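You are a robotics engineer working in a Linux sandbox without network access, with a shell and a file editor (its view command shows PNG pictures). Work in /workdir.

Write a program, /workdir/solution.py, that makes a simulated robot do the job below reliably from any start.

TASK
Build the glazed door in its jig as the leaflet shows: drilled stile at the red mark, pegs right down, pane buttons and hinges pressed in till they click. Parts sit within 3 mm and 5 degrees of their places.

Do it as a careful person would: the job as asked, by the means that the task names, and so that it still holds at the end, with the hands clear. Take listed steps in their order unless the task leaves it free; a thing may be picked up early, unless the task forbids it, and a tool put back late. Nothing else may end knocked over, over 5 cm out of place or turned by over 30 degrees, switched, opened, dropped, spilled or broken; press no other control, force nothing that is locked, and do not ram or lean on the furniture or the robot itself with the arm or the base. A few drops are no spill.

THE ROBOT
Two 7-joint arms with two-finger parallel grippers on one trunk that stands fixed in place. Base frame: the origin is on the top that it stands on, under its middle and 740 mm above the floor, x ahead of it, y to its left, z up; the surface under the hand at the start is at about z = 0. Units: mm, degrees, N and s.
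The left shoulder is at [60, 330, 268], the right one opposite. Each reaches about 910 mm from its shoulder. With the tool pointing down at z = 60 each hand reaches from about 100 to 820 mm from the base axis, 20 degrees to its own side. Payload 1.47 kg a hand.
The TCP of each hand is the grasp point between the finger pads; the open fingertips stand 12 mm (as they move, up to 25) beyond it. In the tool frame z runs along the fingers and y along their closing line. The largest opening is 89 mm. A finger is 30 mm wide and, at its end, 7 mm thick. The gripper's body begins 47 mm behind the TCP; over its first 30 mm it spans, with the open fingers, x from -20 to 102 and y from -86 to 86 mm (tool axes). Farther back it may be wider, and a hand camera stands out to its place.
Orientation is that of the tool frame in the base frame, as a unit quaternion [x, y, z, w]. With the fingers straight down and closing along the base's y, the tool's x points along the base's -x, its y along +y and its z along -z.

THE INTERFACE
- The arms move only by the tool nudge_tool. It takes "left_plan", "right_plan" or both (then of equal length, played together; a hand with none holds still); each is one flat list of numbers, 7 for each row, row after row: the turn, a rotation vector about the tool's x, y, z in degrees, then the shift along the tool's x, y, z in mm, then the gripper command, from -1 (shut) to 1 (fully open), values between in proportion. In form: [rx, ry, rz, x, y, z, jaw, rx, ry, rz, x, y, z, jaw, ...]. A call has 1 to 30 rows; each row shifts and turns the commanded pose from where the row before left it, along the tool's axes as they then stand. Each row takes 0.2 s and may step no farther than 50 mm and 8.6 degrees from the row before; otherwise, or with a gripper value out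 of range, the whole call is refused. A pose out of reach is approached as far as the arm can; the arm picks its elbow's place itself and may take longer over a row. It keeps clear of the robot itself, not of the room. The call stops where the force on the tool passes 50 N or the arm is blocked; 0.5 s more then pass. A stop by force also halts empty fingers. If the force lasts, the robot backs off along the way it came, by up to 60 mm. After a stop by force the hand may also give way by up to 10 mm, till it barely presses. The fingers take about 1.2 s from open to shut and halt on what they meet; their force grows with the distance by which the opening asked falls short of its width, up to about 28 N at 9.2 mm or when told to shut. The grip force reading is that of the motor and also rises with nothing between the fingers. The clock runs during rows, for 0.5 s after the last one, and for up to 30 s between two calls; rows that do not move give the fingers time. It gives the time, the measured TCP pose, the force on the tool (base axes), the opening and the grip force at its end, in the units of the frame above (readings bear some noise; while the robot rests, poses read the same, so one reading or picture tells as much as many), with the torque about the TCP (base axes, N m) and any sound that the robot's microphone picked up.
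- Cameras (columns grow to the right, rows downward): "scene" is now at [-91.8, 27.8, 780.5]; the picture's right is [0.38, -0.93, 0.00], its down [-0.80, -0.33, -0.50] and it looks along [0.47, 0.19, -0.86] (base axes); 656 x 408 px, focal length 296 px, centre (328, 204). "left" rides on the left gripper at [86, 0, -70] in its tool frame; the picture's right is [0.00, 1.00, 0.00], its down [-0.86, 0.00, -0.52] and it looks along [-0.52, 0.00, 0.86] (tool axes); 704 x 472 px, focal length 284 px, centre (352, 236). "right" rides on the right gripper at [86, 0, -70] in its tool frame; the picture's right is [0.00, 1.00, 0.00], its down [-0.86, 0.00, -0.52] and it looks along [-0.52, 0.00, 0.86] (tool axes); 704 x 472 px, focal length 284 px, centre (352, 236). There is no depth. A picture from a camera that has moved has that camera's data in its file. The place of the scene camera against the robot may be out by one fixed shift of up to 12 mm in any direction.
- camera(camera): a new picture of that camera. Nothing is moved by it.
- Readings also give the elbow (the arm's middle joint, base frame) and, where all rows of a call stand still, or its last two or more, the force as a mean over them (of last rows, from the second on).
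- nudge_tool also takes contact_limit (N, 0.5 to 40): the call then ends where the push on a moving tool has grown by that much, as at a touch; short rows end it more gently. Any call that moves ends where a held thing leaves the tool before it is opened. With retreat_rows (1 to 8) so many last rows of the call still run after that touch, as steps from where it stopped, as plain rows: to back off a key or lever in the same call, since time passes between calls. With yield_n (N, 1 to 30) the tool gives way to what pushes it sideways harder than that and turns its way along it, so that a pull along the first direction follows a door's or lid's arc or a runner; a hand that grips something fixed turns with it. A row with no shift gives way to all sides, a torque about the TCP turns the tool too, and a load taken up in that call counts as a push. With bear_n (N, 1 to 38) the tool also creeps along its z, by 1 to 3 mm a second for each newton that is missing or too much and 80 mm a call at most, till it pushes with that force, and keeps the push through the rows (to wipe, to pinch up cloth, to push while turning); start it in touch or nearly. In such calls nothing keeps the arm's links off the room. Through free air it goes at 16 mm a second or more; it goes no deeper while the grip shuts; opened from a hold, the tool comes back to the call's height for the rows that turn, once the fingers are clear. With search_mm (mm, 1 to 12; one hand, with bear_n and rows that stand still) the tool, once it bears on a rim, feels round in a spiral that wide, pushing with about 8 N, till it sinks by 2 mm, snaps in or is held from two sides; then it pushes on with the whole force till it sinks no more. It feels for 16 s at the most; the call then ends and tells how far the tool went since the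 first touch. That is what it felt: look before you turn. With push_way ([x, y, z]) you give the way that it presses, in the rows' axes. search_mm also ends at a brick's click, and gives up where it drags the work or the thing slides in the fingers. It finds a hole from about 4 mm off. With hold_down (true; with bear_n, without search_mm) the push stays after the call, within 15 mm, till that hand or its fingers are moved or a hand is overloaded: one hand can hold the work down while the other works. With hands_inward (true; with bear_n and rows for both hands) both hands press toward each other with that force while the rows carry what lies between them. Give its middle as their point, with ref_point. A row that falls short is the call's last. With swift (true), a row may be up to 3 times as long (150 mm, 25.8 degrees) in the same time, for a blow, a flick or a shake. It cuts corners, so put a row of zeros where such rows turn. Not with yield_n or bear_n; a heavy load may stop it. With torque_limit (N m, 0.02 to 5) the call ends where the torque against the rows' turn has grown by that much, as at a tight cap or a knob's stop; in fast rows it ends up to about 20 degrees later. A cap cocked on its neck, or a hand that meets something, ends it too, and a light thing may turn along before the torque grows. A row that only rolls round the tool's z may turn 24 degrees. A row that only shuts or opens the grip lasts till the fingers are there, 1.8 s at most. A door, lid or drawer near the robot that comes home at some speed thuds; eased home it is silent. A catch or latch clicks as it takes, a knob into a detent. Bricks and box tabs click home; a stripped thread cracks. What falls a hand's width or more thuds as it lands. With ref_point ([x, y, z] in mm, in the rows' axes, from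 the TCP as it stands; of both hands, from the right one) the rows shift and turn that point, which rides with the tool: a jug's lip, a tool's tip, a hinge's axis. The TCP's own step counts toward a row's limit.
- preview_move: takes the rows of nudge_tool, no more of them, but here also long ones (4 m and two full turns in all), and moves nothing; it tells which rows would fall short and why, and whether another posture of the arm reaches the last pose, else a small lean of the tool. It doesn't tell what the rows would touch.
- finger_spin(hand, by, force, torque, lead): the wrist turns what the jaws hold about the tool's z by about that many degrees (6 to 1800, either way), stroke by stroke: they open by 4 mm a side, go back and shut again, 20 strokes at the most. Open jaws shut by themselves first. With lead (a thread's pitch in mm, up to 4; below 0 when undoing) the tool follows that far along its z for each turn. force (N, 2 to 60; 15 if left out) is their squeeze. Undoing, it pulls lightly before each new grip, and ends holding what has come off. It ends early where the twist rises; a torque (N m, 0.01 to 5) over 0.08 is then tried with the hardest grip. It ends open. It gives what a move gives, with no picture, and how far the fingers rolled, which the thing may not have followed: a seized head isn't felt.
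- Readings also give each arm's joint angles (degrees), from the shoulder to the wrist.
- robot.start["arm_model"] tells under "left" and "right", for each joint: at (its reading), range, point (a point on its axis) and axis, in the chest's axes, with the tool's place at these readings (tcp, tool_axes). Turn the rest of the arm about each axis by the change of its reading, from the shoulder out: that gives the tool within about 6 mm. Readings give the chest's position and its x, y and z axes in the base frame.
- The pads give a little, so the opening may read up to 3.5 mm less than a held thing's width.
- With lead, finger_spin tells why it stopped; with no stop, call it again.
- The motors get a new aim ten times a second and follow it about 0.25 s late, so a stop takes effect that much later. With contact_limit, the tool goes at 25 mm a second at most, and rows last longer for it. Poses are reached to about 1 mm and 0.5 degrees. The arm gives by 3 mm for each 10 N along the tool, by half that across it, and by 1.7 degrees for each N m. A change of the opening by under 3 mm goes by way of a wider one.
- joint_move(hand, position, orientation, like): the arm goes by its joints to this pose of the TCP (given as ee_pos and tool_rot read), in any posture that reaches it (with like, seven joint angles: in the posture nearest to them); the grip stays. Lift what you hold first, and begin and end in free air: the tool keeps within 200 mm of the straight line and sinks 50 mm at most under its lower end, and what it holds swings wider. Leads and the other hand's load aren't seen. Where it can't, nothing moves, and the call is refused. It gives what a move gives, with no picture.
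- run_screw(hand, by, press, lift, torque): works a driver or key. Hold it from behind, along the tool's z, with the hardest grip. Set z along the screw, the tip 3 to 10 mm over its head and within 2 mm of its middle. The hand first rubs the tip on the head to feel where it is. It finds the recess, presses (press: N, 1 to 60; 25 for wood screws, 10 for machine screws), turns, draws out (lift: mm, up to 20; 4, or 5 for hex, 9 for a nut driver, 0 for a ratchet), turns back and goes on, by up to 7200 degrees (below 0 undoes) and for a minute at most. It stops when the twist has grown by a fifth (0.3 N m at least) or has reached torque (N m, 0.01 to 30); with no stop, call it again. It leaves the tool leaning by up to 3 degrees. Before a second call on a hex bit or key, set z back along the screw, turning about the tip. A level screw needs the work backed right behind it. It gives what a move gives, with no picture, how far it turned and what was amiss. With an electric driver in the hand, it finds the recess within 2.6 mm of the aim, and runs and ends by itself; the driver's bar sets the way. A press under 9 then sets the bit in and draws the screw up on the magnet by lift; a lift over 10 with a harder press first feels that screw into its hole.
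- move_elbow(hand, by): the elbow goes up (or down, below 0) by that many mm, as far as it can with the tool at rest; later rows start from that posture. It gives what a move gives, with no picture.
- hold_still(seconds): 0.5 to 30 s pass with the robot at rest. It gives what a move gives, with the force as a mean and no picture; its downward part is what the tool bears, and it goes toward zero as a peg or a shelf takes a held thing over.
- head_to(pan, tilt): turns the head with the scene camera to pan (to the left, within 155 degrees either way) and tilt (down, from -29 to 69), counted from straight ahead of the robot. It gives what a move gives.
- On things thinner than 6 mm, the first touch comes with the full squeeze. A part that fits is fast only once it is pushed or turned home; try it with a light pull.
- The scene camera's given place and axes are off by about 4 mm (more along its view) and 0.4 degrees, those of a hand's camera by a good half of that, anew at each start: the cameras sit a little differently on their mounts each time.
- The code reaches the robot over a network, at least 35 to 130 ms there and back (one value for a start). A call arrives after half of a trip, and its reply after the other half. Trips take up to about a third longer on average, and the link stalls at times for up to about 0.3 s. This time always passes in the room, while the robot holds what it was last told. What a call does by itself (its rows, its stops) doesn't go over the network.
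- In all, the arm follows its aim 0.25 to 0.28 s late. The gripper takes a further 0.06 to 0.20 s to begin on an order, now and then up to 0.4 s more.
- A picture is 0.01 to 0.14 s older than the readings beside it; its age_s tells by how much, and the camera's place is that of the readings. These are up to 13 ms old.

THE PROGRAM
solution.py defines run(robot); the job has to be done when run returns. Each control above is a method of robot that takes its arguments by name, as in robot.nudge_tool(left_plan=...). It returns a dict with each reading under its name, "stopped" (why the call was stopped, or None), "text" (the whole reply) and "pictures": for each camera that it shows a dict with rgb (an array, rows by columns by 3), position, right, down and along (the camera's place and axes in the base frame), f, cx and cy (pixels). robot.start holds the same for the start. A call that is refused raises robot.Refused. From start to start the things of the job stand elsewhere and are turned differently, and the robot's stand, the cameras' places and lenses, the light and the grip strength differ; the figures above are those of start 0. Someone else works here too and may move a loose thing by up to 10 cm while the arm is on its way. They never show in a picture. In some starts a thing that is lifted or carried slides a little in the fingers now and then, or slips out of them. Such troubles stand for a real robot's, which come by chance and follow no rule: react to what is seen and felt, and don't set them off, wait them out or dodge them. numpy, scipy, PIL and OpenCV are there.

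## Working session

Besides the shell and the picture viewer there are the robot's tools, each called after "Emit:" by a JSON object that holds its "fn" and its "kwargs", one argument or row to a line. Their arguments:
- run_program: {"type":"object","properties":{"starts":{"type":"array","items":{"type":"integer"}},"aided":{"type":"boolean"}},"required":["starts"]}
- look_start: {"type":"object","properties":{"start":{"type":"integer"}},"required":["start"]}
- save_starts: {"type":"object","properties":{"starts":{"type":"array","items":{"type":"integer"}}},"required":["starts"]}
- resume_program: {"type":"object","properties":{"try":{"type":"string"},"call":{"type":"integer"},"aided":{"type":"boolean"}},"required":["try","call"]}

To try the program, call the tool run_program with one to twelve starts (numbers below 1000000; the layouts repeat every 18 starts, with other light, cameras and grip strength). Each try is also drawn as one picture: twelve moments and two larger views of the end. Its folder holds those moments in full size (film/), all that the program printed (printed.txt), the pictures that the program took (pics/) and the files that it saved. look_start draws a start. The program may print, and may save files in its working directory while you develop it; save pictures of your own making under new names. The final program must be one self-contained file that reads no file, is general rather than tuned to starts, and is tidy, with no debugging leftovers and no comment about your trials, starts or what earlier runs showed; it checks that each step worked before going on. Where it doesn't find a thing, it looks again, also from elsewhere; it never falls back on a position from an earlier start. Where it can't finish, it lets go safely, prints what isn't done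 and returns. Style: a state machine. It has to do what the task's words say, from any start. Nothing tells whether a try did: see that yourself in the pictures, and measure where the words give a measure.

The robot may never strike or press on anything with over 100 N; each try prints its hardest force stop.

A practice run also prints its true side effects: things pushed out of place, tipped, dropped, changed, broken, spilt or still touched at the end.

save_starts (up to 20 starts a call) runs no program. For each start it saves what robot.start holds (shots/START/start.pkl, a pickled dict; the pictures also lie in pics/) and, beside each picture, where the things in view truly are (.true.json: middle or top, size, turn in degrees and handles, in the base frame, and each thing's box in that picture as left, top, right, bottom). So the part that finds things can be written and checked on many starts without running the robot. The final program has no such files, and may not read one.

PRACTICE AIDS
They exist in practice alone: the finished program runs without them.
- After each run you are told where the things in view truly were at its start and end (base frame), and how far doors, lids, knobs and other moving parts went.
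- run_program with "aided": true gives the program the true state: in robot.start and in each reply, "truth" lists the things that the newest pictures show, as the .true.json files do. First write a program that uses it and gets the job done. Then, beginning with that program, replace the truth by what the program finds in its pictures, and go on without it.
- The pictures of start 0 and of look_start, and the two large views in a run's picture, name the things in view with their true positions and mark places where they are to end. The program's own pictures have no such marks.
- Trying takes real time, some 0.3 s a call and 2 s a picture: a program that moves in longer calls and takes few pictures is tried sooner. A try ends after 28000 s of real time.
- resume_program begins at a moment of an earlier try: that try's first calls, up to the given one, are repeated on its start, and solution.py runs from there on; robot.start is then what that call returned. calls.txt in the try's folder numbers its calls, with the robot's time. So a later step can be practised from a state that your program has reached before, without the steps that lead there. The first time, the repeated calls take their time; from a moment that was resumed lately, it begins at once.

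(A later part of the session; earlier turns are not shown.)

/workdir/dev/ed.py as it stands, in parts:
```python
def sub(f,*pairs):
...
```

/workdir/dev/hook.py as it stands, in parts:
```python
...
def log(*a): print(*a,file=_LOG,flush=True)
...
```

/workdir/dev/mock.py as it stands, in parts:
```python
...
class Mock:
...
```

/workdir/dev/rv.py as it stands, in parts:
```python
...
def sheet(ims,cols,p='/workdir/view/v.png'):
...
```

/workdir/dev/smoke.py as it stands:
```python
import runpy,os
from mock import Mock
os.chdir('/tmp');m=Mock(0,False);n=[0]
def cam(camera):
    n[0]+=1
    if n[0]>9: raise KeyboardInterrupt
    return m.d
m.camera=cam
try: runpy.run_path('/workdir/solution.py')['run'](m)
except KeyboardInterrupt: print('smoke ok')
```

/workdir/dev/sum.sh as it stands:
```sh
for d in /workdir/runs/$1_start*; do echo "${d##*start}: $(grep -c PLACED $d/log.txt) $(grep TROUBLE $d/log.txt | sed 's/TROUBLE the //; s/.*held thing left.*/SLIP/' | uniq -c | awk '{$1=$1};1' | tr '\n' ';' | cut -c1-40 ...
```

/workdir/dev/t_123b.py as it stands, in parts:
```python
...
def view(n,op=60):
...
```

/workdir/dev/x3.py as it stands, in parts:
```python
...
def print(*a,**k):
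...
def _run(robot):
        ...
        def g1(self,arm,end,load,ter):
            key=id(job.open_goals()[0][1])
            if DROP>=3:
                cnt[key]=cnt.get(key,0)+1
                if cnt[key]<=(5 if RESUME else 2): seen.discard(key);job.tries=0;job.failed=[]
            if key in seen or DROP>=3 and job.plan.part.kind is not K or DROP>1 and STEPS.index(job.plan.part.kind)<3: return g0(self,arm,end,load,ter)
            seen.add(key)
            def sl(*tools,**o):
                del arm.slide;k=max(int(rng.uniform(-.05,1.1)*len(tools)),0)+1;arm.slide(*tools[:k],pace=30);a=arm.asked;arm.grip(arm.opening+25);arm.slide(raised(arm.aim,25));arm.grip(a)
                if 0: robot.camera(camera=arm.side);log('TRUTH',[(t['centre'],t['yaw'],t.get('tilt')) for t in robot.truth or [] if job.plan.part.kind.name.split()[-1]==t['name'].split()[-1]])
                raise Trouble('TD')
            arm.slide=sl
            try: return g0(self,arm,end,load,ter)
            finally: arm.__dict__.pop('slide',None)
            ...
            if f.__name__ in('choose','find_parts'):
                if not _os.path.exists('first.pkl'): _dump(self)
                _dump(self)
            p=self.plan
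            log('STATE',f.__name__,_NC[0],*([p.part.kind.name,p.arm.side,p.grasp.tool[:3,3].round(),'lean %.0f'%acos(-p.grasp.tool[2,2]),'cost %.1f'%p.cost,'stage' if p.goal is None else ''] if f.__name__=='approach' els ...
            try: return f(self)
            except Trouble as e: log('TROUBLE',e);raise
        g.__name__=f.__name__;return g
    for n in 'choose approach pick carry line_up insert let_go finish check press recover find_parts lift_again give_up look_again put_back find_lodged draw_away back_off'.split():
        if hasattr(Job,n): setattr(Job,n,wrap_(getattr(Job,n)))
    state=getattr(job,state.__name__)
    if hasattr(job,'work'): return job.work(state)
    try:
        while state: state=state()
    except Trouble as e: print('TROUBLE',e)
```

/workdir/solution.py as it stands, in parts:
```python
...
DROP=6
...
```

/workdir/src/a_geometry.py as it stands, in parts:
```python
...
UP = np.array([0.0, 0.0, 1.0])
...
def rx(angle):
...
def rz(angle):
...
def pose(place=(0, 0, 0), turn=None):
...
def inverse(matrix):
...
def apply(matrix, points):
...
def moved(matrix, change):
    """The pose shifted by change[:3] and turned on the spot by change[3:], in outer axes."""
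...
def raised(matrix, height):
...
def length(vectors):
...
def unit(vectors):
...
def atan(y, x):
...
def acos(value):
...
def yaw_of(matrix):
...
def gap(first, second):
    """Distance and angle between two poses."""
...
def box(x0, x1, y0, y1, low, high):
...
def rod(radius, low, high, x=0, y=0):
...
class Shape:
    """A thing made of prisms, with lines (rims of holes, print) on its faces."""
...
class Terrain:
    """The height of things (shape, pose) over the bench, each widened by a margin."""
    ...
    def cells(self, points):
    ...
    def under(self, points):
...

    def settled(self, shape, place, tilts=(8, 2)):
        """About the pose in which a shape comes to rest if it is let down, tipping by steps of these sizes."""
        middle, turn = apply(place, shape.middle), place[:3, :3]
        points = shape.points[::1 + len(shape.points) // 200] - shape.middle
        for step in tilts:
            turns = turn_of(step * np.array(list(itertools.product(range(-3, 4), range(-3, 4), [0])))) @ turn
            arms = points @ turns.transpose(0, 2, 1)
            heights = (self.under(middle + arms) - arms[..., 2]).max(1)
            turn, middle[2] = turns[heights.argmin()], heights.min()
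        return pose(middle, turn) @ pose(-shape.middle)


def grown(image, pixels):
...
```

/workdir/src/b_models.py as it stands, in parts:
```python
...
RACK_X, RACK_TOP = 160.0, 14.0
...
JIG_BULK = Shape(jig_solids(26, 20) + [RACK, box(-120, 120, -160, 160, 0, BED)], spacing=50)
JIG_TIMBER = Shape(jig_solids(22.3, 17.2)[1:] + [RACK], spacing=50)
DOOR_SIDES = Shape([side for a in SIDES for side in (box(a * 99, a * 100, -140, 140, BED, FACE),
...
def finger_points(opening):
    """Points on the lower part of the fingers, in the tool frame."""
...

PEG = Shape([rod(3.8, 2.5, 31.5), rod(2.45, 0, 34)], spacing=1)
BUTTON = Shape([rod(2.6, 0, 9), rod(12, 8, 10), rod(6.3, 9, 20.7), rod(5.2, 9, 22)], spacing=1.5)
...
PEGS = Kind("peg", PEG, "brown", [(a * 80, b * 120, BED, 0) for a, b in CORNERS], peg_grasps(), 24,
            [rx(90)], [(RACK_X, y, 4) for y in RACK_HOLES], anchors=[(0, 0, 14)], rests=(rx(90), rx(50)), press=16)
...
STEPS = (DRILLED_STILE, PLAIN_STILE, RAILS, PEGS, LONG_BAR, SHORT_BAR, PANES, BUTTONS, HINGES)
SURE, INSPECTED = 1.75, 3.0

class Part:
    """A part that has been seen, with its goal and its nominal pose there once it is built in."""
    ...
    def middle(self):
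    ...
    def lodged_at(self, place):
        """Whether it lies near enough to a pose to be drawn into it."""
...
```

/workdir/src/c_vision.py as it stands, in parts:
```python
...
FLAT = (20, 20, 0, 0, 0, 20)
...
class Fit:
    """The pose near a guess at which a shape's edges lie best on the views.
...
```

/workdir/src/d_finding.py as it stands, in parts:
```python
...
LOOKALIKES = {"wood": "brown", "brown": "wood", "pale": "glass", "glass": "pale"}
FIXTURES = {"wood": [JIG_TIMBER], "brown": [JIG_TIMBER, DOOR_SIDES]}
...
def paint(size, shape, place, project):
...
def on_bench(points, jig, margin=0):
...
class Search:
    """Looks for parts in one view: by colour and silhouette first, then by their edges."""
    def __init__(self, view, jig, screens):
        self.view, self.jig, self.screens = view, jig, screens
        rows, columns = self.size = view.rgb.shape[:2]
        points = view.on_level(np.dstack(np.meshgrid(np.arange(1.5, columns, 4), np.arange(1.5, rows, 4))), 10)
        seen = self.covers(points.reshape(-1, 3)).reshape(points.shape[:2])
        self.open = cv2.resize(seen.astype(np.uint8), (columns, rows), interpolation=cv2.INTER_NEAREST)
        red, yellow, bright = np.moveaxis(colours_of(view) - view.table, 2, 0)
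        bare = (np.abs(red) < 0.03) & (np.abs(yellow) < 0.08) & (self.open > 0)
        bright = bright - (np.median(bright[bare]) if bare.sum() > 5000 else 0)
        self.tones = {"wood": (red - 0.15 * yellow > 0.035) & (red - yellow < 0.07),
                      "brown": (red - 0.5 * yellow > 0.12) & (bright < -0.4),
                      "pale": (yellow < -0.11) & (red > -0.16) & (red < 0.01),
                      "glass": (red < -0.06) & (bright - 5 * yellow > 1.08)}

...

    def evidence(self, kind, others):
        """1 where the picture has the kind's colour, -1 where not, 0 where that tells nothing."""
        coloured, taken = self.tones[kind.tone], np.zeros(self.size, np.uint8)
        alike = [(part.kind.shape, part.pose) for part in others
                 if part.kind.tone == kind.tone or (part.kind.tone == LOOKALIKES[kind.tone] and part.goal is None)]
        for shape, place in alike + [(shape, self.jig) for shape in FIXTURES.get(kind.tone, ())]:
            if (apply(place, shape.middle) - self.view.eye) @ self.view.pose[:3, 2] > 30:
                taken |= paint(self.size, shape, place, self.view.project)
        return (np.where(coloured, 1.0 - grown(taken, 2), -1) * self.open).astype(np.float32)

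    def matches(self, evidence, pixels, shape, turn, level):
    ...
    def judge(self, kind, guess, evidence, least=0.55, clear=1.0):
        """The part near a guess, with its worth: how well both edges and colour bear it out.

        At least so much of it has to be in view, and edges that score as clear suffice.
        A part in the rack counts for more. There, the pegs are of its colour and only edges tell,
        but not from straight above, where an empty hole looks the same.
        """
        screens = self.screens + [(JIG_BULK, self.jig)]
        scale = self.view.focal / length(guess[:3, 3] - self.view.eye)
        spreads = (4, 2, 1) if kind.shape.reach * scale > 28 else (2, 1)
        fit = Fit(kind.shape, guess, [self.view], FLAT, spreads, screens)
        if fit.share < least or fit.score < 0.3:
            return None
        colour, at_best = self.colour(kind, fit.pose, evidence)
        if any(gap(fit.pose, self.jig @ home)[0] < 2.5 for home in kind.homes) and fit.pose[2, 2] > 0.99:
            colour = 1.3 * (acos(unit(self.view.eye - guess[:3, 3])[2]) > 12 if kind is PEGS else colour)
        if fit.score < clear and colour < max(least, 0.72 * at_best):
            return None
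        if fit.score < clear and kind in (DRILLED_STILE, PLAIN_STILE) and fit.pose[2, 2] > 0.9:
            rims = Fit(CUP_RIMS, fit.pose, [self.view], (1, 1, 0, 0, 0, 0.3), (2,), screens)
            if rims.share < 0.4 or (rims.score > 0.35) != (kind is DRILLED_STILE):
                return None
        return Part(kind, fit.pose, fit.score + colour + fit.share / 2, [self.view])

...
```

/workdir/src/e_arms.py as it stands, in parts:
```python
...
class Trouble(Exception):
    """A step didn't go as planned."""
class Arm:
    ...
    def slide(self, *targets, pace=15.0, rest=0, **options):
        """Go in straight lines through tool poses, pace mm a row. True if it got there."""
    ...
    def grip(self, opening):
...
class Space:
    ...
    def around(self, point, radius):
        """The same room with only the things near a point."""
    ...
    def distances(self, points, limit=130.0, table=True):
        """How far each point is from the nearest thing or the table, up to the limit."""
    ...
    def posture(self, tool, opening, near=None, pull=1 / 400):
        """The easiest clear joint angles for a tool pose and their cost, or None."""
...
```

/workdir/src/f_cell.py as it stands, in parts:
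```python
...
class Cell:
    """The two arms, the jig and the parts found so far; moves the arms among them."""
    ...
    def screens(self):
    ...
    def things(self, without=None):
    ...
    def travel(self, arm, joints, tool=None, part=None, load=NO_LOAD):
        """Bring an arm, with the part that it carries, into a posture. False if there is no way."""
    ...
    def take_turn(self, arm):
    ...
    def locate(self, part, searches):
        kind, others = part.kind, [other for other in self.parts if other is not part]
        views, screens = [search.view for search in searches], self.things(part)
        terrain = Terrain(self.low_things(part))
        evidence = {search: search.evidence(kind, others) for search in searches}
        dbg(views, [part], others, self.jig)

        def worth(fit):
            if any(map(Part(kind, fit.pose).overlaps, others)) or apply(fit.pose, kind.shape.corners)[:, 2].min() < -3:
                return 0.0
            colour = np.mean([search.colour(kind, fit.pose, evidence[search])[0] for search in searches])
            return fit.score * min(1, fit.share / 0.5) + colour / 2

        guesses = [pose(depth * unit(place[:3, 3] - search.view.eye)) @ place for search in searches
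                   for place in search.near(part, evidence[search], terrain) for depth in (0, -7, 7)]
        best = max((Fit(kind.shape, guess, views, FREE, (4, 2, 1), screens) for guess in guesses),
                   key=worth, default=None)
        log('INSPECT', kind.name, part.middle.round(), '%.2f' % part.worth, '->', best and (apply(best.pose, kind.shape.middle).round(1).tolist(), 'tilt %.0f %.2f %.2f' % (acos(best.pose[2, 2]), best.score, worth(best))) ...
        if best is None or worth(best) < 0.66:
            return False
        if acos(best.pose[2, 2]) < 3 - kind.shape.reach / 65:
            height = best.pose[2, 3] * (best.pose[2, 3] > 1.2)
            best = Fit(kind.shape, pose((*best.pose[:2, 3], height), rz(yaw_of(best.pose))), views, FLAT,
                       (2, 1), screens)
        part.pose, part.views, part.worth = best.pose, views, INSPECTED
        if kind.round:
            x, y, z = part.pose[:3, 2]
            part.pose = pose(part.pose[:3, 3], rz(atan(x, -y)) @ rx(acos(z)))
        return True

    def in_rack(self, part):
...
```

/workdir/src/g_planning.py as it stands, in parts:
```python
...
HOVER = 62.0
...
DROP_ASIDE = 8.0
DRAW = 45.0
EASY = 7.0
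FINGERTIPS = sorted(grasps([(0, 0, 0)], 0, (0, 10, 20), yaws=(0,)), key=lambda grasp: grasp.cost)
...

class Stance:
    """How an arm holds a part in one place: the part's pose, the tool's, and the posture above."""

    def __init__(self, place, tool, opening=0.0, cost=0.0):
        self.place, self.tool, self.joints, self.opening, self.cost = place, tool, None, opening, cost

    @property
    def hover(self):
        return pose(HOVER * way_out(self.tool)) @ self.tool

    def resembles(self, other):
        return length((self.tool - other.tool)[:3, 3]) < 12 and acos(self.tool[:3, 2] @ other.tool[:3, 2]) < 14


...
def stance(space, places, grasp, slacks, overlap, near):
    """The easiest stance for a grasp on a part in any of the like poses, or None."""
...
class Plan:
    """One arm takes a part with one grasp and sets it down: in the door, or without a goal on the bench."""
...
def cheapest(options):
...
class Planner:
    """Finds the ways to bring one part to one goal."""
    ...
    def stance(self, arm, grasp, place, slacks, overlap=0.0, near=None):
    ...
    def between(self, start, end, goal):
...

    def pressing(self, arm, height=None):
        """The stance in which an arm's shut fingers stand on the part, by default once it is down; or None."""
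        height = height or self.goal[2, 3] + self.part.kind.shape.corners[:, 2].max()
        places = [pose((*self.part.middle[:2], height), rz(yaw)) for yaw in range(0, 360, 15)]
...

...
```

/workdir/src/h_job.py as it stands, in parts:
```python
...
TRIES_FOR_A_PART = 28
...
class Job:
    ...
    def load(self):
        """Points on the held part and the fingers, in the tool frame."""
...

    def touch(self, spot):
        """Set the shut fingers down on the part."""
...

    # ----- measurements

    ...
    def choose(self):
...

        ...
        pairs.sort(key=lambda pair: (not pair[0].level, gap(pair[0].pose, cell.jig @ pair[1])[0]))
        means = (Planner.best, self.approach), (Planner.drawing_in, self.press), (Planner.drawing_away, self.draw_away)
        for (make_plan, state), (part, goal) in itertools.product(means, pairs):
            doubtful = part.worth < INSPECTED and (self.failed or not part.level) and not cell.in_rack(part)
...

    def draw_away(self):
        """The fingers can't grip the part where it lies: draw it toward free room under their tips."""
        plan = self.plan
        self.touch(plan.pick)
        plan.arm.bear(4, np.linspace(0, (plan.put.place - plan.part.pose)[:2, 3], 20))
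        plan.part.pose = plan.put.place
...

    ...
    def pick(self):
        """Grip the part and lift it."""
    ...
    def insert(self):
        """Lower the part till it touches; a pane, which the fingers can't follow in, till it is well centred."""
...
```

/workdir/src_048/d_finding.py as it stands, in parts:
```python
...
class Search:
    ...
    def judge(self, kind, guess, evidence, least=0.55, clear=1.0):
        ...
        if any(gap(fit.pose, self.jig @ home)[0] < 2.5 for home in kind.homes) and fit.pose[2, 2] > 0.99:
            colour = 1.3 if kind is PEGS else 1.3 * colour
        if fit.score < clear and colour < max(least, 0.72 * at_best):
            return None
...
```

```bash
cd /workdir && sed -i 's/TROUBLE the \/\//TROUBLE \\(the \\)\\?\/\//' dev/sum.sh; bash dev/sum.sh 050; grep -c "STATE give_up" runs/050_*/log.txt | tr '\n' ' '; for s in 7 14; do echo "== $s"; grep -E "INSPECT|TROUBLE|PLACED peg|STATE (approach|draw|give|lift_again|put_back)|orce" runs/050_start$s/log.txt | sed -n '/approach.*peg/,$p' | cut -c1-110 | sed 's/STATE //; s/INSPECT peg/I/; s/  */ /g' | head -70; done
```

```text
0: 8 8 TD;
1: 8 4 TD;1 peg isn't where it was;4 TD;
10: 8 2 TD;1 peg isn't where it was;6 TD;
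13: 8 8 TD;
14: 8 7 TD;1 peg isn't where it was;1 TD;
15: 8 1 drilled stile isn't where it was;8 TD;
4: 8 8 TD;
7: 7 6 TD;
runs/050_start0/log.txt:0 runs/050_start1/log.txt:0 runs/050_start10/log.txt:0 runs/050_start13/log.txt:0 runs/050_start14/log.txt:0 runs/050_start15/log.txt:0 runs/050_start4/log.txt:0 runs/050_start7/log.txt:2 == 7
approach 130 peg right [-0. 0. 38.] lean 0 cost 0.7 
TROUBLE TD
I [ 516. -160. 83.] 2.32 -> ([504.1, -141.7, 3.6], 'tilt 92 0.50 0.94')
approach 149 peg right [-0. 0. 38.] lean 0 cost 1.0 
TROUBLE TD
I [ 483. -183. 80.] 2.24 -> ([481.2, -182.9, 40.7], 'tilt 0 0.36 0.54')
I [ 483. -183. 80.] 2.24 -> ([481.4, -183.5, 30.5], 'tilt 1 0.54 0.83')
approach 172 peg right [-0. 0. 46.] lean 0 cost 1.9 
 #186 t280.5 r431 nudge r [481.1, -184.7, 59.7] F [-0.1, 0.7, 0.7] w 8.0 [ 25 12 -6 134 2 35 -58] {'cont
 #195 t309.6 r477 nudge r [481.5, -182.9, 70.1] F [0.5, -0.2, 1.1] w 0.0 {'contact_limit': 3} stopped in row
PLACED peg [-0.1 0.5 0. ] r[0. 0. 0.1] 0.71 0.64
approach 200 peg right [-0. 0. 38.] lean 0 cost 0.7 
TROUBLE TD
I [ 621. -245. 76.] 2.23 -> ([594.6, -210.4, 2.7], 'tilt 90 0.46 0.67')
approach 219 peg right [-0. 0. 38.] lean 0 cost 1.1 
TROUBLE TD
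I [ 577. -167. 71.] 2.35 -> ([578.3, -167.3, 28.5], 'tilt 2 0.43 0.47')
I [ 577. -167. 71.] 2.35 -> ([578.9, -167.6, 23.0], 'tilt 2 0.54 0.56')
approach 248 peg right [-0. 0. 38.] lean 0 cost 2.0 
 #262 t397.6 r602 nudge r [650.9, -354.2, 55.0] F [-0.9, -0.2, 0.6] w 8.0 [ 2 35 -5 98 4 47 55] {'contact_li
 #269 t407.8 r614 nudge r [651.6, -354.0, 70.3] F [0.0, -0.4, 0.6] w 0.0 {'contact_limit': 3} stopped in row
PLACED peg [ 0.2 -1.4 0. ] r[ 0. 0. -1.5] 0.64 0.64
draw_away 274
 #278 t451.2 r685 nudge r [507.3, -139.2, 35.3] F [0.3, 0.5, 1.4] w 0.0 {'contact_limit': 3} stopped in row 
I [ 482. -103. 4.] 3.00 -> ([501.9, -134.2, 4.3], 'tilt 91 0.54 0.88')
draw_away 287
 #293 t508.3 r775 nudge l [501.8, -134.3, 32.3] F [1.0, 0.4, 0.9] w 0.0 {'contact_limit': 3} stopped in row 
I [ 534. -166. 4.] 3.00 -> ([507.8, -135.7, 6.0], 'tilt 91 0.48 0.91')
draw_away 302
 #308 t565.2 r902 nudge r [507.5, -135.7, 31.8] F [0.7, 0.1, 0.3] w 0.0 {'contact_limit': 3} stopped in row 
I [ 476. -104. 6.] 3.00 -> ([490.8, -117.8, 3.3], 'tilt 90 0.54 0.99')
draw_away 317
 #323 t620.1 r1050 nudge l [491.0, -118.4, 32.1] F [-1.1, -0.4, 1.6] w 0.1 {'contact_limit': 3} stopped in r
I [468. -79. 3.] 3.00 -> ([479.5, -98.1, 4.1], 'tilt 90 0.61 1.06')
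approach 332 peg right [-23. 0. 39.] lean 30 cost 7.8 
TROUBLE TD
I [479. -99. 59.] 3.00 -> ([475.7, -90.5, 4.7], 'tilt 89 0.65 1.07')
approach 354 peg right [-23. 0. 39.] lean 30 cost 8.1 
TROUBLE TD
I [ 309. -205. 70.] 3.00 -> ([321.8, -196.4, 3.6], 'tilt 90 0.59 1.03')
approach 374 peg left [-25. 0. 38.] lean 40 cost 7.5 
 #391 t808.9 r1405 nudge l [356.5, -275.6, 58.7] F [0.0, 0.0, 1.9] w 7.9 [ 71 40 -14 108 -45 -10 -130]
 #398 t819.7 r1418 nudge l [369.9, -297.7, 70.4] F [0.0, -0.2, -0.3] w 0.1 {'contact_limit': 3} stopped in r
PLACED peg [0.1 1. 0. ] r[ 0. 0. -0.1] 0.63 0.64
give_up 403
give_up
== 14
approach 131 peg right [-0. 0. 38.] lean 0 cost 0.7 
TROUBLE TD
I [ 425. -172. 82.] 2.38 -> ([423.6, -171.3, 46.7], 'tilt 1 0.79 1.24')
approach 151 peg right [-0. 0. 38.] lean 0 cost 0.7 
TROUBLE TD
I [ 424. -170. 83.] 3.00 -> ([423.6, -170.3, 46.6], 'tilt 1 0.77 1.12')
approach 170 peg right [-0. 0. 38.] lean 0 cost 1.7 
 #184 t264.6 r406 nudge r [410.6, -169.6, 54.9] F [0.3, -0.6, 0.4] w 7.7 [ 25 3 -1 146 0 30 24] {'cont
 #191 t274.5 r417 nudge r [410.7, -169.1, 70.0] F [0.4, 0.6, 0.6] w 0.3 {'contact_limit': 3} stopped in row 
PLACED peg [-0.6 -0.2 0. ] r[0. 0. 0.] 0.75 0.64
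approach 196 peg right [-0. 0. 46.] lean 0 cost 1.7 
TROUBLE TD
I [ 399. -308. 83.] 2.30 -> ([399.4, -309.0, 46.6], 'tilt 1 0.76 1.14')
approach 216 peg right [-0. 0. 46.] lean 0 cost 1.9 
TROUBLE TD
I [ 404. -352. 83.] 3.00 -> ([409.9, -354.1, 30.1], 'tilt 65 0.47 0.94')
approach 235 peg right [-0. 0. 46.] lean 0 cost 2.0 
 #249 t350.7 r520 nudge r [410.5, -409.0, 57.3] F [-0.1, 0.3, 0.2] w 8.0 [ 17 -2 -30 152 -2 30 78] {'cont
 #256 t361.1 r531 nudge r [409.4, -409.3, 70.2] F [-0.3, -0.3, 0.8] w 0.0 {'contact_limit': 3} stopped in ro
PLACED peg [ 0.3 -0.4 0. ] r[ 0. 0. -0.7] 0.62 0.63
approach 261 peg left [-0. 0. 38.] lean 0 cost 1.4 
TROUBLE TD
I [ 264. -157. 82.] 2.32 -> ([263.1, -157.1, 46.9], 'tilt 1 0.70 0.93')
approach 282 peg left [-0. 0. 38.] lean 0 cost 1.0 
TROUBLE TD
I [ 263. -158. 82.] 3.00 -> ([263.4, -157.6, 47.0], 'tilt 1 0.74 0.97')
approach 301 peg left [-0. 0. 38.] lean 0 cost 1.9 
 #315 t438.8 r623 nudge l [250.4, -169.5, 55.0] F [-0.2, -0.1, -0.2] w 8.0 [ 61 26 9 113 -6 42 58] {'co
 #322 t448.8 r634 nudge l [250.9, -169.4, 70.4] F [0.2, 0.3, 1.7] w 0.0 {'contact_limit': 3} stopped in row 
PLACED peg [-0.6 0.7 0. ] r[0. 0. 0.2] 0.73 0.63
approach 337 peg right [-25. 0. 38.] lean 40 cost 5.9 
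TROUBLE TD
I [ 265. -362. 87.] 3.00 -> ([267.7, -361.2, 89.8], 'tilt 31 0.15 0.17')
I [ 265. -362. 87.] 3.00 -> ([262.3, -359.5, 89.5], 'tilt 16 0.18 0.18')
I [ 375. -367. 16.] 1.75 -> ([374.6, -366.7, 14.7], 'tilt 92 0.37 0.77')
draw_away 368
 #372 t533.0 r751 nudge r [374.7, -366.5, 44.0] F [0.2, -0.3, 1.4] w 0.2 {'contact_limit': 3} stopped in row
I [ 386. -323. 15.] 3.00 -> ([374.9, -363.7, 13.4], 'tilt 94 0.41 0.73')
draw_away 381
 #385 t581.5 r854 nudge r [374.7, -363.1, 43.9] F [-0.2, -0.7, 0.0] w 0.0 {'contact_limit': 3} stopped in ro
 #386 t584.6 r859 nudge r [373.0, -369.9, 44.4] F [0.0, 2.3, 0.9] w 0.0 [ -6 -6 -1 160 3 26 77] {'bear_
I [ 363. -407. 13.] 3.00 -> ([376.5, -362.3, 12.7], 'tilt 82 0.35 0.57')
I [ 363. -407. 13.] 3.00 -> ([375.5, -364.8, 11.7], 'tilt 89 0.29 0.68')
draw_away 398
 #402 t634.2 r979 nudge r [376.1, -364.6, 43.9] F [-0.4, 0.8, 1.6] w 0.0 {'contact_limit': 3} stops so far: 
 #403 t637.4 r985 nudge r [377.6, -369.8, 44.7] F [-0.4, 1.9, 0.6] w 0.0 [ -6 -5 -2 158 3 28 -102]
I [ 387. -408. 12.] 3.00 -> ([376.5, -366.8, 16.8], 'tilt 88 0.31 0.68')
draw_away 411
 #417 t685.9 r1086 nudge l [376.5, -371.2, 48.9] F [0.0, 0.9, 1.5] w 0.0 {'contact_limit': 3} stops so far: 
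I [ 354. -328. 17.] 3.00 -> ([373.3, -362.7, 15.4], 'tilt 91 0.42 0.81')
draw_away 428
 #434 t741.9 r1167 nudge l [373.6, -367.1, 47.6] F [-0.8, 0.8, 0.1] w 0.0 {'contact_limit': 3} stops so far:
I [ 341. -395. 15.] 3.00 -> ([373.6, -362.4, 15.4], 'tilt 91 0.33 0.67')
draw_away 445
 #451 t802.2 r1252 nudge l [374.4, -367.2, 47.6] F [-0.5, 0.9, 0.8] w 0.0 {'contact_limit': 3} stops so far:
I [ 385. -319. 15.] 3.00 -> ([372.5, -364.1, 14.5], 'tilt 88 0.47 0.81')
draw_away 462
 #466 t854.6 r1334 nudge r [372.3, -364.0, 44.2] F [-1.0, -0.8, 1.1] w 0.1 {'contact_limit': 3} stops so far
I [ 350. -325. 15.] 3.00 -> ([371.7, -362.4, 13.8], 'tilt 87 0.33 0.71')
draw_away 475
 #481 t905.7 r1403 nudge l [372.2, -366.8, 47.9] F [-0.7, -0.5, 1.2] w 0.0 {'contact_limit': 3} stops so far
I [ 327. -362. 14.] 3.00 -> ([366.0, -363.2, 14.9], 'tilt 90 0.42 0.82')
draw_away 492
 #496 t955.9 r1474 nudge r [365.5, -363.3, 44.1] F [0.4, 0.0, 0.3] w 0.0 {'contact_limit': 3} stops so far: 
I [ 354. -320. 15.] 3.00 -> ([364.9, -362.1, 15.7], 'tilt 90 0.41 0.83')
approach 525 peg right [26. 0. 21.] lean 70 cost 12.5 stage
TROUBLE the peg isn't where it was
I [ 365. -361. 16.] 3.00 -> ([364.7, -361.7, 15.8], 'tilt 91 0.34 0.73')
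approach 554 peg left [-27. 0. 21.] lean 50 cost 12.8 stage
TROUBLE TD
```

```bash
cd /workdir && grep -n -B1 "passes\|force on the tool\|stopped by force\|N$" runs/050_start14/log.txt | cut -c1-160 | head -5; grep -E "#(386|403) " runs/050_start14/log.txt | cut -c90-330; python3 - <<'E'
import sys;sys.path.insert(0,'dev')
from ed import sub,between
sub('a_geometry.py','''    def settled(self''','''    def room(self, points, level):
        """How far points are from anything higher than a level, as seen from above; below 0 within it."""
        free = (self.heights <= level).astype(np.uint8)
        outside, inside = (cv2.distanceTransform(image, cv2.DIST_L2, 5) for image in (free, 1 - free))
        return (2 * (outside - inside - free) + 1)[self.cells(points)]

    def settled(self''')
sub('g_planning.py','DRAW = 45.0','LONGEST_DRAW, LONGEST_PUSH = 45.0, 330.0')
between('g_planning.py','    def pressing(self',None,'''    def fingertips(self, arm, places, way=0 * UP, leans=FINGERTIPS, overlap=2.0):
        """The stance of an arm's shut fingers in one of the places, with a clear way ahead of them; or None."""
        space, path = self.spaces[arm], np.linspace(0, way, 1 + int(length(way) / 4))[:, None] + overlap * UP
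        for grasp in leans:
            clear = [place for place in places
                     if space.distances(apply(place @ grasp.tool, finger_points(0)) + path, 5).min() > 0.5]
            spot = clear and stance(space, clear, grasp, (0,), overlap, None)
            end = spot and space.posture(pose(way) @ spot.tool, 0, spot.joints, 1 / 15)
            if end and np.abs(end[0] - spot.joints).max() < 60:
                return spot
        return None

    def pressing(self, arm):
        """The stance in which an arm's shut fingers stand on the part once it is down, or None."""
        top = *self.part.middle[:2], self.goal[2, 3] + self.part.kind.shape.corners[:, 2].max()
        return self.fingertips(arm, all_headings(top))

    def shifting(self, place, goal, stance_of):
        """The plan to shift the part into a pose with shut fingers, from the stance that a function gives; or None."""
        spots = [(stance_of(arm), arm) for arm in self.cell.arms]
        return cheapest(Plan(arm, self.part, FINGERTIPS[0], spot, Stance(place, spot.tool), goal,
                             spot.cost + sum(plan.arm is arm for plan in self.failed)) for spot, arm in spots if spot)

    def drawing_in(self):
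        """The plan for a part that has lodged at its goal, or None."""
        target = self.cell.jig @ self.goal
        lodged = self.part.kind.press and self.part.lodged_at(target)
        return self.shifting(target, self.goal, self.pressing) if lodged else None

    def ways_out(self, longest, least_gain):
        """Level ways along which the part can slide, those first that gain most room and haven't been tried."""
        part, cell = self.part, self.cell
        points = apply(part.pose, part.kind.shape.points[::5])
        ways = np.arange(0, longest + 1, 5)[:, None, None] * rz(yaw_of(cell.jig) + np.arange(0, 360, 15))[..., 0]
        rooms = Terrain(cell.things(part)).room(ways[:, :, None] + points, points[:, 2].min() + 3.5).min(2)
        clear = (rooms > min(rooms[0, 0], 0) - 2.5) & on_bench(
            (part.middle + ways).reshape(-1, 3), cell.jig, part.kind.shape.reach / 2 + 20).reshape(rooms.shape)
        gains = np.minimum(rooms, 60) - min(rooms[0, 0], 60) - length(ways) / 8
        for plan in (plan for plan in self.failed if plan.grasp is FINGERTIPS[0]):
            gains -= 15 * (length((plan.put.place - plan.pick.place)[:3, 3] - ways) < length(ways) / 3) \\
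                * (gap(plan.pick.place, part.pose)[0] < 3)
        gains = np.where(np.minimum.accumulate(clear[1:]), gains[1:], -np.inf)[2:]
        return [ways[3 + gains[:, k].argmax(), k] for k in np.argsort(-gains.max(0))
                if gains[:, k].max() > least_gain and not cell.in_rack(part)]

    def pushing_away(self):
        """The plan to push the part toward free room from behind, or None."""
        part = self.part
        for way, aside in itertools.product(self.ways_out(LONGEST_PUSH, 5), (0, -3, 3, -5.5, 5.5, -8, 8)):
            ahead = pose(part.middle, rz(atan(way[1], way[0])))
            x, y, z = apply(inverse(ahead) @ part.pose, part.kind.shape.points).T
            rear = ahead @ pose((x.min(), y[x < x.min() + 3].mean() / 2 + aside, z.min() + 2))
            places = [rear @ pose((-back, 0, 0), rz(yaw)) for yaw, back in ((0, 18), (90, 10), (180, 18), (270, 10))]
            plan = self.shifting(pose(way) @ part.pose, None,
                                 lambda arm: self.fingertips(arm, places, way, FINGERTIPS[:1], 0.0))
            if plan:
                return plan
        return None

    def drawing_away(self):
        """The plan to draw or roll the part toward free room under the fingertips, or None."""
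        part = self.part
        top = *part.middle[:2], Terrain([(part.kind.shape, part.pose)], 6).under(part.middle)
        for way, lead in itertools.product(self.ways_out(LONGEST_DRAW, -30), (0, 3, 5.5)):
            plan = self.shifting(pose(way) @ part.pose, None,
                                 lambda arm: self.fingertips(arm, all_headings(top + lead * unit(way)), way))
            if plan:
                return plan
        return None
''')
sub('g_planning.py','''class Stance:''','''def all_headings(point):
    return [pose(point, rz(yaw)) for yaw in range(0, 360, 15)]


class Stance:''')
E
grep -n "FLAT\b.*=\|FREE\b.*=" src/c_vision.py; sed -n '/^class Fit/,/def __init__/p' src/c_vision.py
```

```text
73-held [-0.6  0.3 -0.8] r[0.  0.2 0. ] 0.84 0.84
74:  #44 t91.8 r180 nudge r [408.2, -274.7, 50.4] F [0.6, -1.0, -0.4] w 46.3  {'contact_limit': 3} stopped in row 7 (right hand): the force on the tool changed 
--
141-held [-1.5 -0.3 -0.1] r[-0.1 -0.2 -0. ] 0.87 0.87
142:  #85 t130.4 r234 nudge l [253.0, -291.5, 40.5] F [0.1, -0.1, -0.8] w 45.9  {'contact_limit': 3} stopped in row 11 (left hand): the force on the tool change
   3  26  77] {'bear_n': 4} stops so far: 1, the hardest at 55 N | stopped in row 13 (right hand): the force on the tool passed its limit at 55 N (the readings are from after the stop); the commanded pose is now the measured one
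  158    3   28 -102] {'bear_n': 4} stops so far: 2, the hardest at 55 N | stopped in row 13 (right hand): the force on the tool passed its limit at 55 N (the readings are from after the stop); the commanded pose is now the measured one
4:FLAT = (20, 20, 0, 0, 0, 20)
5:FREE = (20, 20, 20, 20, 20, 20)
124:    def __init__(self, shape, guess, views, freedom=FLAT, spreads=(3, 2, 1), screens=(), floor=1.0):
class Fit:
    """The pose near a guess at which a shape's edges lie best on the views.

    freedom tells how far the guess may be off in x, y, z and about them; score is the part of
    the edges in view that the pictures bear out, share the most of them that one view shows.
    """

    def __init__(self, shape, guess, views, freedom=FLAT, spreads=(3, 2, 1), screens=(), floor=1.0):
```

```bash
cd /workdir && python3 - <<'E'
import sys;sys.path.insert(0,'dev')
from ed import sub,between
between('h_job.py','    def touch(self','    # ----- measurements','''    def touch(self, spot, deeper=4.0):
        """Lower the shut fingers to a spot, or so much deeper. True if they touch something."""
        arm = self.plan.arm
        self.cell.take_turn(arm)
        arm.grip(0)
        if not (spot and self.cell.travel(arm, spot.joints, spot.hover)):
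            raise Trouble(f"no way to the {self.plan.part.kind.name}")
        arm.slide(raised(spot.tool, 22), pace=10)
        return not arm.slide(raised(spot.tool, -deeper), pace=4, contact_limit=3)

''')
sub('h_job.py','''        means = (Planner.best, self.approach), (Planner.drawing_in, self.press), (Planner.drawing_away, self.draw_away)
''','''        if not pairs:
            self.tries += TRIES_FOR_A_PART // 3
            raise Trouble(f"no {kind.name} in sight")
        means = [(Planner.best, self.approach), (Planner.drawing_in, self.press),
                 (Planner.pushing_away, self.push_away), (Planner.drawing_away, self.draw_away)]
''','''    def draw_away(self):
        """The fingers can't grip the part where it lies: draw it toward free room under their tips."""
''','''    def push_away(self):
        """The fingers can't grip the part where it lies: push it toward free room."""
        plan, arm = self.plan, self.plan.arm
        way = (plan.put.place - plan.part.pose)[:3, 3]
        if self.touch(plan.pick, 2.0):
            arm.slide(raised(arm.aim, 1.5))
        if (arm.pose - plan.pick.tool)[2, 3] < 4:
            arm.slide(raised(arm.aim, 1), pose(way + UP) @ arm.aim, pace=5, contact_limit=5)
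            plan.part.pose = pose((arm.pose - plan.pick.tool)[:3, 3] * (1, 1, 0)) @ plan.part.pose
        arm.slide(raised(arm.aim, HOVER), pace=8)
        return self.recover

    def draw_away(self):
        """The fingers can neither grip nor get behind the part: draw it toward free room under their tips."""
''')
sub('b_models.py','''JIG_TIMBER = ''','''RACK_FACE = Shape([box(148, 172, -163, 163, RACK_TOP - 0.1, RACK_TOP)], spacing=50)
JIG_TIMBER = ''')
sub('d_finding.py','''        bright = bright - (np.median(bright[bare]) if bare.sum() > 5000 else 0)
''','''        self.bright = bright = bright - (np.median(bright[bare]) if bare.sum() > 5000 else 0)
''','''        """1 where the picture has the kind's colour, -1 where not, 0 where that tells nothing."""
''','''        """1 where the picture has the kind's colour, -1 where not, 0 where that tells nothing.

        On top of the rack, a peg shows only by being darker.
        """
''','''        return (np.where(coloured, 1.0 - grown(taken, 2), -1) * self.open).astype(np.float32)
''','''        votes = (np.where(coloured, 1.0 - grown(taken, 2), -1) * self.open).astype(np.float32)
        rack = (kind is PEGS) & coloured & (self.open & self.painted([(RACK_FACE, self.jig)]) > grown(parts, 2))
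        if rack.any():
            votes[rack] = np.sign(np.median(self.bright[rack]) - 0.17 - self.bright[rack])
        return votes
''')
between('d_finding.py','        coloured, taken = self.tones','        votes = (np','''        parts = self.painted((part.kind.shape, part.pose) for part in others if part.kind.tone == kind.tone
                             or (part.kind.tone == LOOKALIKES[kind.tone] and part.goal is None))
        taken = parts | self.painted((shape, self.jig) for shape in FIXTURES.get(kind.tone, ()))
        coloured = self.tones[kind.tone]
''')
sub('d_finding.py','''    def evidence(self''','''    def painted(self, things):
        """1 where the picture shows any of the things (shape, pose)."""
        image = np.zeros(self.size, np.uint8)
        for shape, place in things:
            if (apply(place, shape.middle) - self.view.eye) @ self.view.pose[:3, 2] > 30:
                image |= paint(self.size, shape, place, self.view.project)
        return image

    def evidence(self''')
sub('f_cell.py','''        log('INSPECT',''','''        if best and kind is PEGS and abs(best.pose[2, 2]) < 0.2:
            middle, (x, y, _) = apply(best.pose, PEG.middle), best.pose[:3, 2]
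            lying = pose((*middle[:2], terrain.under(middle) + PEG_RADIUS), rz(atan(x, -y)) @ rx(90))
            flat = Fit(PEG, lying @ pose(-PEG.middle), views, FLAT, (4, 2, 1), screens)
            log('FLAT', middle.round(1), '%.2f %.2f' % (worth(best), worth(flat)))
            best = flat if worth(flat) > max(worth(best) - 0.1, FOUND) else best
        log('INSPECT',''','worth(best) < 0.66','worth(best) < FOUND')
sub('b_models.py','SURE, INSPECTED = 1.75, 3.0','FOUND, SURE, INSPECTED = 0.66, 1.75, 3.0','PEG = Shape([rod(3.8, 2.5','PEG_RADIUS = 3.8\nPEG = Shape([rod(PEG_RADIUS, 2.5')
sub('g_planning.py','''        return cheapest(Plan(arm, self.part, FINGERTIPS[0], spot, Stance(place, spot.tool), goal,
                             spot.cost + sum(plan.arm is arm for plan in self.failed)) for spot, arm in spots if spot)
''','''        plan = cheapest(Plan(arm, self.part, FINGERTIPS[0], spot, Stance(place, spot.tool), goal,
                             spot.cost + sum(plan.arm is arm for plan in self.failed)) for spot, arm in spots if spot)
        if plan:
            plan.pick.place = self.part.pose
        return plan
''')
t=open('dev/x3.py').read()
t=t.replace("6:PEGS}","6:PEGS,7:PEGS}").replace("draw_away back_off","draw_away push_away back_off")
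t=t.replace("arm.slide(*tools[:k],pace=30);","arm.slide(*tools[:k],pace=30) if DROP!=7 or not job.cell.in_rack(Part(PEGS,job.plan.pick.place)) else arm.slide(moved(arm.aim,np.r_[c.jig[:3,:3]@(rng.uniform(-14,4),rng.uniform(-12,12),8),rng.uniform(-9,9,2),0]));")
t=t.replace("(5 if RESUME else 2)","(5 if RESUME else 1 if DROP==7 else 2)")
open('dev/x3.py','w').write(t)
E
cat > dev/t_push.py <<'E'
from rv import *
from mock import Mock
import time
def cell(r,n):
    c=Cell(Mock(int(r.split('start')[1])%18,False));c.jig,arms,ps,_=pickle.load(open(f'/workdir/runs/{r}/state{n}.pkl','rb'))
    for k,p,g,w,nom in ps:
        q=Part(STEPS[k],p,w);q.goal=None if g is None else q.kind.goals[g];c.parts.append(q)
    return c
if __name__=='__main__':
  for r,n in (('050_start7',274),('050_start7',302),('050_start7',403),('050_start14',368),('050_start14',411),('050_start14',492)):
    c=cell(r,n);J=inverse(c.jig)
    for p in c.parts:
        if p.kind.round and p.goal is None and not c.in_rack(p):
            s=f'{r} {n} {p.kind.name} {apply(J,p.middle).round()} {(J@p.pose)[:3,2].round(1)}'
            for f in (Planner.pushing_away,Planner.drawing_away):
                t=time.time();pl=f(Planner(c,p,p.kind.goals[0],[]))
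                s+=f' | {pl and ((J@pl.pick.tool)[:3,3].round().tolist(),(J@pl.put.place-J@p.pose)[:2,3].round().tolist())} {time.time()-t:.0f}s'
            print(s)
E
cd dev; OMP_NUM_THREADS=1 timeout 570 python3 t_push.py 2>&1 | cut -c1-200 | tail -20
```

```text
050_start7 274 peg [126. 133.   4.] [-0.1 -1.  -0. ] | ([131.0, 98.0, 26.0], [0.0, 105.0]) 0s | ([129.0, 130.0, 34.0], [8.0, 13.0]) 1s
050_start7 274 peg [142.  21.   3.] [ 0. -1. -0.] | None 0s | None 8s
050_start7 274 pane button [134. -25.  10.] [ 0.2 -0.6  0.8] | None 0s | ([134.0, -25.0, 46.0], [0.0, -15.0]) 0s
050_start7 302 peg [133. 135.   6.] [-0.3 -1.  -0. ] | ([131.0, 100.0, 28.0], [-0.0, 110.0]) 0s | ([133.0, 135.0, 34.0], [-0.0, 20.0]) 0s
050_start7 302 peg [142.  21.   3.] [ 0. -1. -0.] | None 0s | None 8s
050_start7 302 pane button [134. -25.  10.] [ 0.2 -0.6  0.8] | None 0s | ([134.0, -25.0, 46.0], [0.0, -15.0]) 0s
050_start7 403 pane button [134. -25.  10.] [ 0.2 -0.6  0.8] | None 0s | ([134.0, -25.0, 46.0], [0.0, -15.0]) 0s
050_start14 368 pane button [  44. -168.   10.] [ 0.  -0.6  0.8] | None 1s | ([44.0, -168.0, 45.0], [32.0, -32.0]) 0s
050_start14 368 peg [ 44. -77.  15.] [-0.3 -1.  -0. ] | None 1s | ([44.0, -77.0, 43.0], [-32.0, 32.0]) 0s
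050_start14 411 pane button [  44. -168.   10.] [ 0.  -0.6  0.8] | None 1s | ([44.0, -168.0, 45.0], [32.0, -32.0]) 0s
050_start14 411 peg [ 46. -77.  17.] [0.3 1.  0. ] | None 0s | ([46.0, -77.0, 45.0], [-39.0, 22.0]) 0s
050_start14 492 pane button [  44. -168.   10.] [ 0.  -0.6  0.8] | None 1s | ([44.0, -168.0, 45.0], [32.0, -32.0]) 0s
050_start14 492 peg [ 36. -74.  15.] [-0.3 -1.  -0. ] | None 1s | ([36.0, -74.0, 43.0], [-32.0, 32.0]) 0s
```

```bash
cd /workdir && python3 - <<'E'
import sys;sys.path.insert(0,'dev')
from ed import sub,between
between('g_planning.py','    def ways_out(self',None,'''    def ways_out(self, least_gain):
        """Level ways along which the part can slide, those first that gain most room and haven't been tried."""
        part, cell = self.part, self.cell
        points, headings = apply(part.pose, part.kind.shape.points[::5]), rz(yaw_of(cell.jig) + HEADINGS)[..., 0]
        ways = np.arange(0, LONGEST_PUSH, 5)[:, None, None] * headings
        rooms = np.minimum(Terrain(cell.things(part)).room(ways[:, :, None] + points, points[:, 2].min() + 3.5), 60)
        rooms, ends = rooms.min(2), (part.middle + ways).reshape(-1, 3)
        clear = (rooms > min(rooms[0, 0], 0) - 2.5) & on_bench(ends, cell.jig, 20).reshape(rooms.shape)
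        gains = np.where(np.minimum.accumulate(clear), rooms - rooms[0] - length(ways) / 8, -np.inf)[3:]
        for plan in self.failed:
            if plan.grasp is FINGERTIPS[0] and gap(plan.pick.place, part.pose)[0] < 3:
                gains -= 15 * (headings @ unit((plan.put.place - plan.pick.place)[:3, 3]) > 0.9)
        return [ways[3 + gains[:, k].argmax(), k] for k in np.argsort(-gains.max(0))
                if gains[:, k].max() > least_gain and not cell.in_rack(part)]

    def pushing_away(self):
        """The plan to push the part toward free room from behind, or None."""
        part = self.part
        for way, aside in itertools.product(self.ways_out(5), (0, -3, 3, -5.5, 5.5, -8, 8)):
            ahead = pose(part.middle, rz(atan(way[1], way[0])))
            x, y, z = apply(inverse(ahead) @ part.pose, part.kind.shape.points).T
            rear = ahead @ pose((x.min(), y[x < x.min() + 3].mean() / 2 + aside, z.min() + 2))
            places = [rear @ pose((-back, 0, 0), rz(yaw)) for yaw, back in ((0, 18), (90, 10), (180, 18), (270, 10))]
            plan = self.shifting(pose(way) @ part.pose, None,
                                 lambda arm: self.fingertips(arm, places, way, FINGERTIPS[:1], 0.0))
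            if plan:
                return plan
        return None

    def drawing_away(self):
        """The plan to draw or roll the part toward free room under the fingertips, or None."""
        part = self.part
        top = *part.middle[:2], Terrain([(part.kind.shape, part.pose)], 6).under(part.middle)
        offsets = [(0, 0), *itertools.product((3, 5.5), (0, 90, -90))]
        for way, most, (aside, yaw) in itertools.product(self.ways_out(-30), DRAWS, offsets):
            way, places = unit(way) * min(length(way), most), all_headings(top + aside * rz(yaw) @ unit(way))
            plan = self.shifting(pose(way) @ part.pose, None, lambda arm: self.fingertips(arm, places, way))
            if plan:
                return plan
        return None
''')
sub('g_planning.py','LONGEST_DRAW, LONGEST_PUSH = 45.0, 330.0','DRAWS, LONGEST_PUSH = (45.0, 10.0), 330.0\nHEADINGS = np.arange(0, 360, 15)','for yaw in range(0, 360, 15)]','for yaw in HEADINGS]',
'''        rooms = np.minimum(Terrain(cell.things(part)).room(ways[:, :, None] + points, points[:, 2].min() + 3.5), 60)
        rooms, ends = rooms.min(2), (part.middle + ways).reshape(-1, 3)
        clear = (rooms > min(rooms[0, 0], 0) - 2.5) & on_bench(ends, cell.jig, 20).reshape(rooms.shape)
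        gains = np.where(np.minimum.accumulate(clear), rooms - rooms[0] - length(ways) / 8, -np.inf)[3:]
''','''        rooms = Terrain(cell.things(part)).room(ways[:, :, None] + points, points[:, 2].min() + 3.5).min(2, initial=60)
        clear = np.minimum.accumulate(rooms) > min(rooms[0, 0], 0) - 2.5
        clear &= on_bench((part.middle + ways).reshape(-1, 3), cell.jig, 20).reshape(rooms.shape)
        gains = np.where(clear, rooms - rooms[0] - length(ways) / 8, -np.inf)[3:]
''','gap(plan.pick.place, part.pose)[0] < 3','length(apply(plan.pick.place, part.kind.shape.middle) - part.middle) < 3')
E
cd dev; OMP_NUM_THREADS=1 timeout 570 python3 t_push.py 2>&1 | cut -c1-200 | grep -v button| tail -20; cd ..;  awk 'length>120' src/*.py | grep -v "log(";DROP=7 python3 dev/build.py dev && OMP_NUM_THREADS=1 python3 dev/smoke.py 2>&1 | tail -3
```

```text
050_start7 274 peg [126. 133.   4.] [-0.1 -1.  -0. ] | ([131.0, 98.0, 26.0], [0.0, 105.0]) 0s | ([130.0, 133.0, 35.0], [0.0, 45.0]) 0s
050_start7 274 peg [142.  21.   3.] [ 0. -1. -0.] | None 0s | ([136.0, 21.0, 31.0], [0.0, 45.0]) 2s
050_start7 302 peg [133. 135.   6.] [-0.3 -1.  -0. ] | ([131.0, 100.0, 28.0], [-0.0, 110.0]) 0s | ([136.0, 138.0, 37.0], [-12.0, 43.0]) 0s
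050_start7 302 peg [142.  21.   3.] [ 0. -1. -0.] | None 0s | ([138.0, 25.0, 31.0], [-7.0, 7.0]) 2s
050_start14 368 peg [ 44. -77.  15.] [-0.3 -1.  -0. ] | None 1s | ([44.0, -77.0, 43.0], [-22.0, 39.0]) 0s
050_start14 411 peg [ 46. -77.  17.] [0.3 1.  0. ] | None 0s | ([46.0, -77.0, 45.0], [-32.0, 32.0]) 0s
050_start14 492 peg [ 36. -74.  15.] [-0.3 -1.  -0. ] | None 1s | ([36.0, -74.0, 43.0], [-22.0, 39.0]) 0s
smoke ok
```

```bash
cd /workdir && python3 - <<'E'
import sys;sys.path.insert(0,'dev')
from ed import sub,between
sub('h_job.py','(plan.put.place - plan.part.pose)[:2, 3], 20))','(plan.put.place - plan.part.pose)[:2, 3], 20), contact_limit=15)')
E
DROP=7 python3 dev/build.py dev; cd dev; cat > t_123c.py <<'E'
from t_123b import *
ims=[];T=np.array([440,150,16.])
for n in (6,8,11,18,275,366,378,380):
    s=Search(view(n,30),c.jig,c.screens());ev=s.evidence(PEGS,c.parts if n>100 else [])
    x0,y0,x1,y1=around(s.view,T,110)
    ims+=[s.view.rgb[y0:y1,x0:x1],np.dstack([(ev[y0:y1,x0:x1]*127+128).astype(np.uint8)]*3)]
sheet(ims,4)
E
OMP_NUM_THREADS=1 python3 t_123c.py 2>&1 | cut -c1-250 | tail -n +3 | head -30
```

```text
(no output)
```

View /workdir/view/v.png

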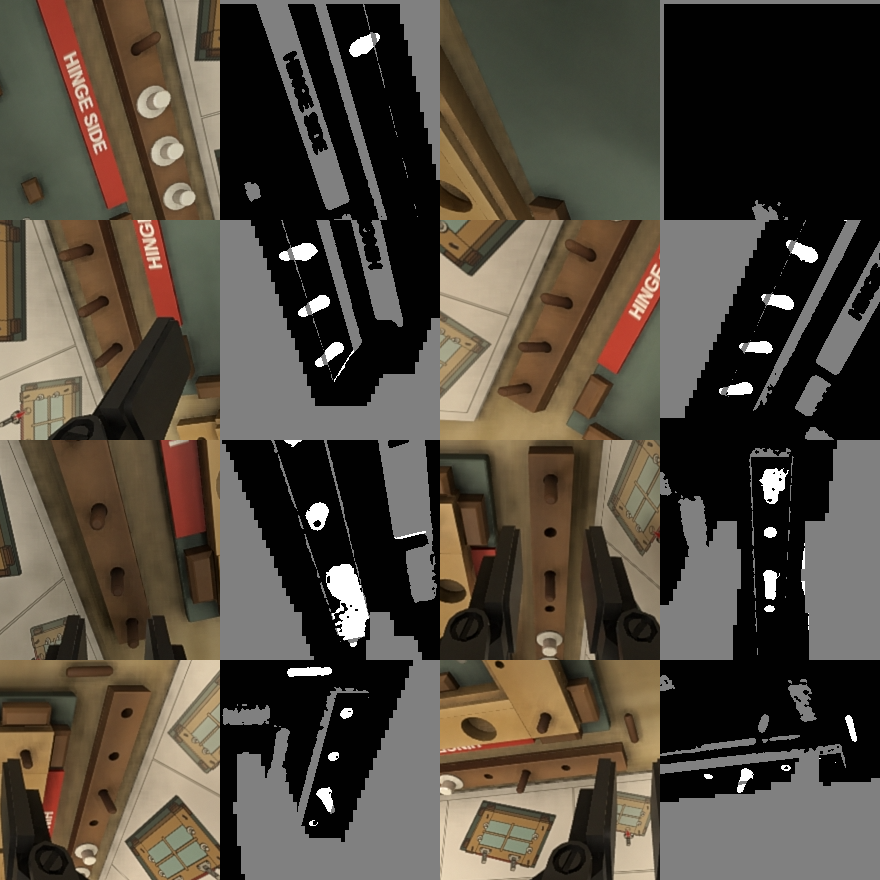

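```bash
cd /workdir && python3 - <<'E'
import sys;sys.path.insert(0,'dev')
from ed import sub,between
sub('d_finding.py','''        A part in the rack counts for more. There, the pegs are of its colour and only edges tell,
        but not from straight above, where an empty hole looks the same.
''','''        A part in the rack counts for more. A peg seen end on doesn't count: any hole looks the same.
''','''            colour = 1.3 * (acos(unit(self.view.eye - guess[:3, 3])[2]) > 12 if kind is PEGS else colour)
''','''            colour = 1.3 if kind is PEGS else 1.3 * colour
''','''        if fit.share < least or fit.score < 0.3:
''','''        end_on = kind is PEGS and acos(abs(unit(apply(inverse(fit.pose), self.view.eye))[2])) < 12
        if fit.share < least or fit.score < 0.3 or end_on:
''')
E
DROP=7 python3 dev/build.py dev && OMP_NUM_THREADS=1 python3 dev/smoke.py 2>&1 | tail -3
```

```text
smoke ok
```

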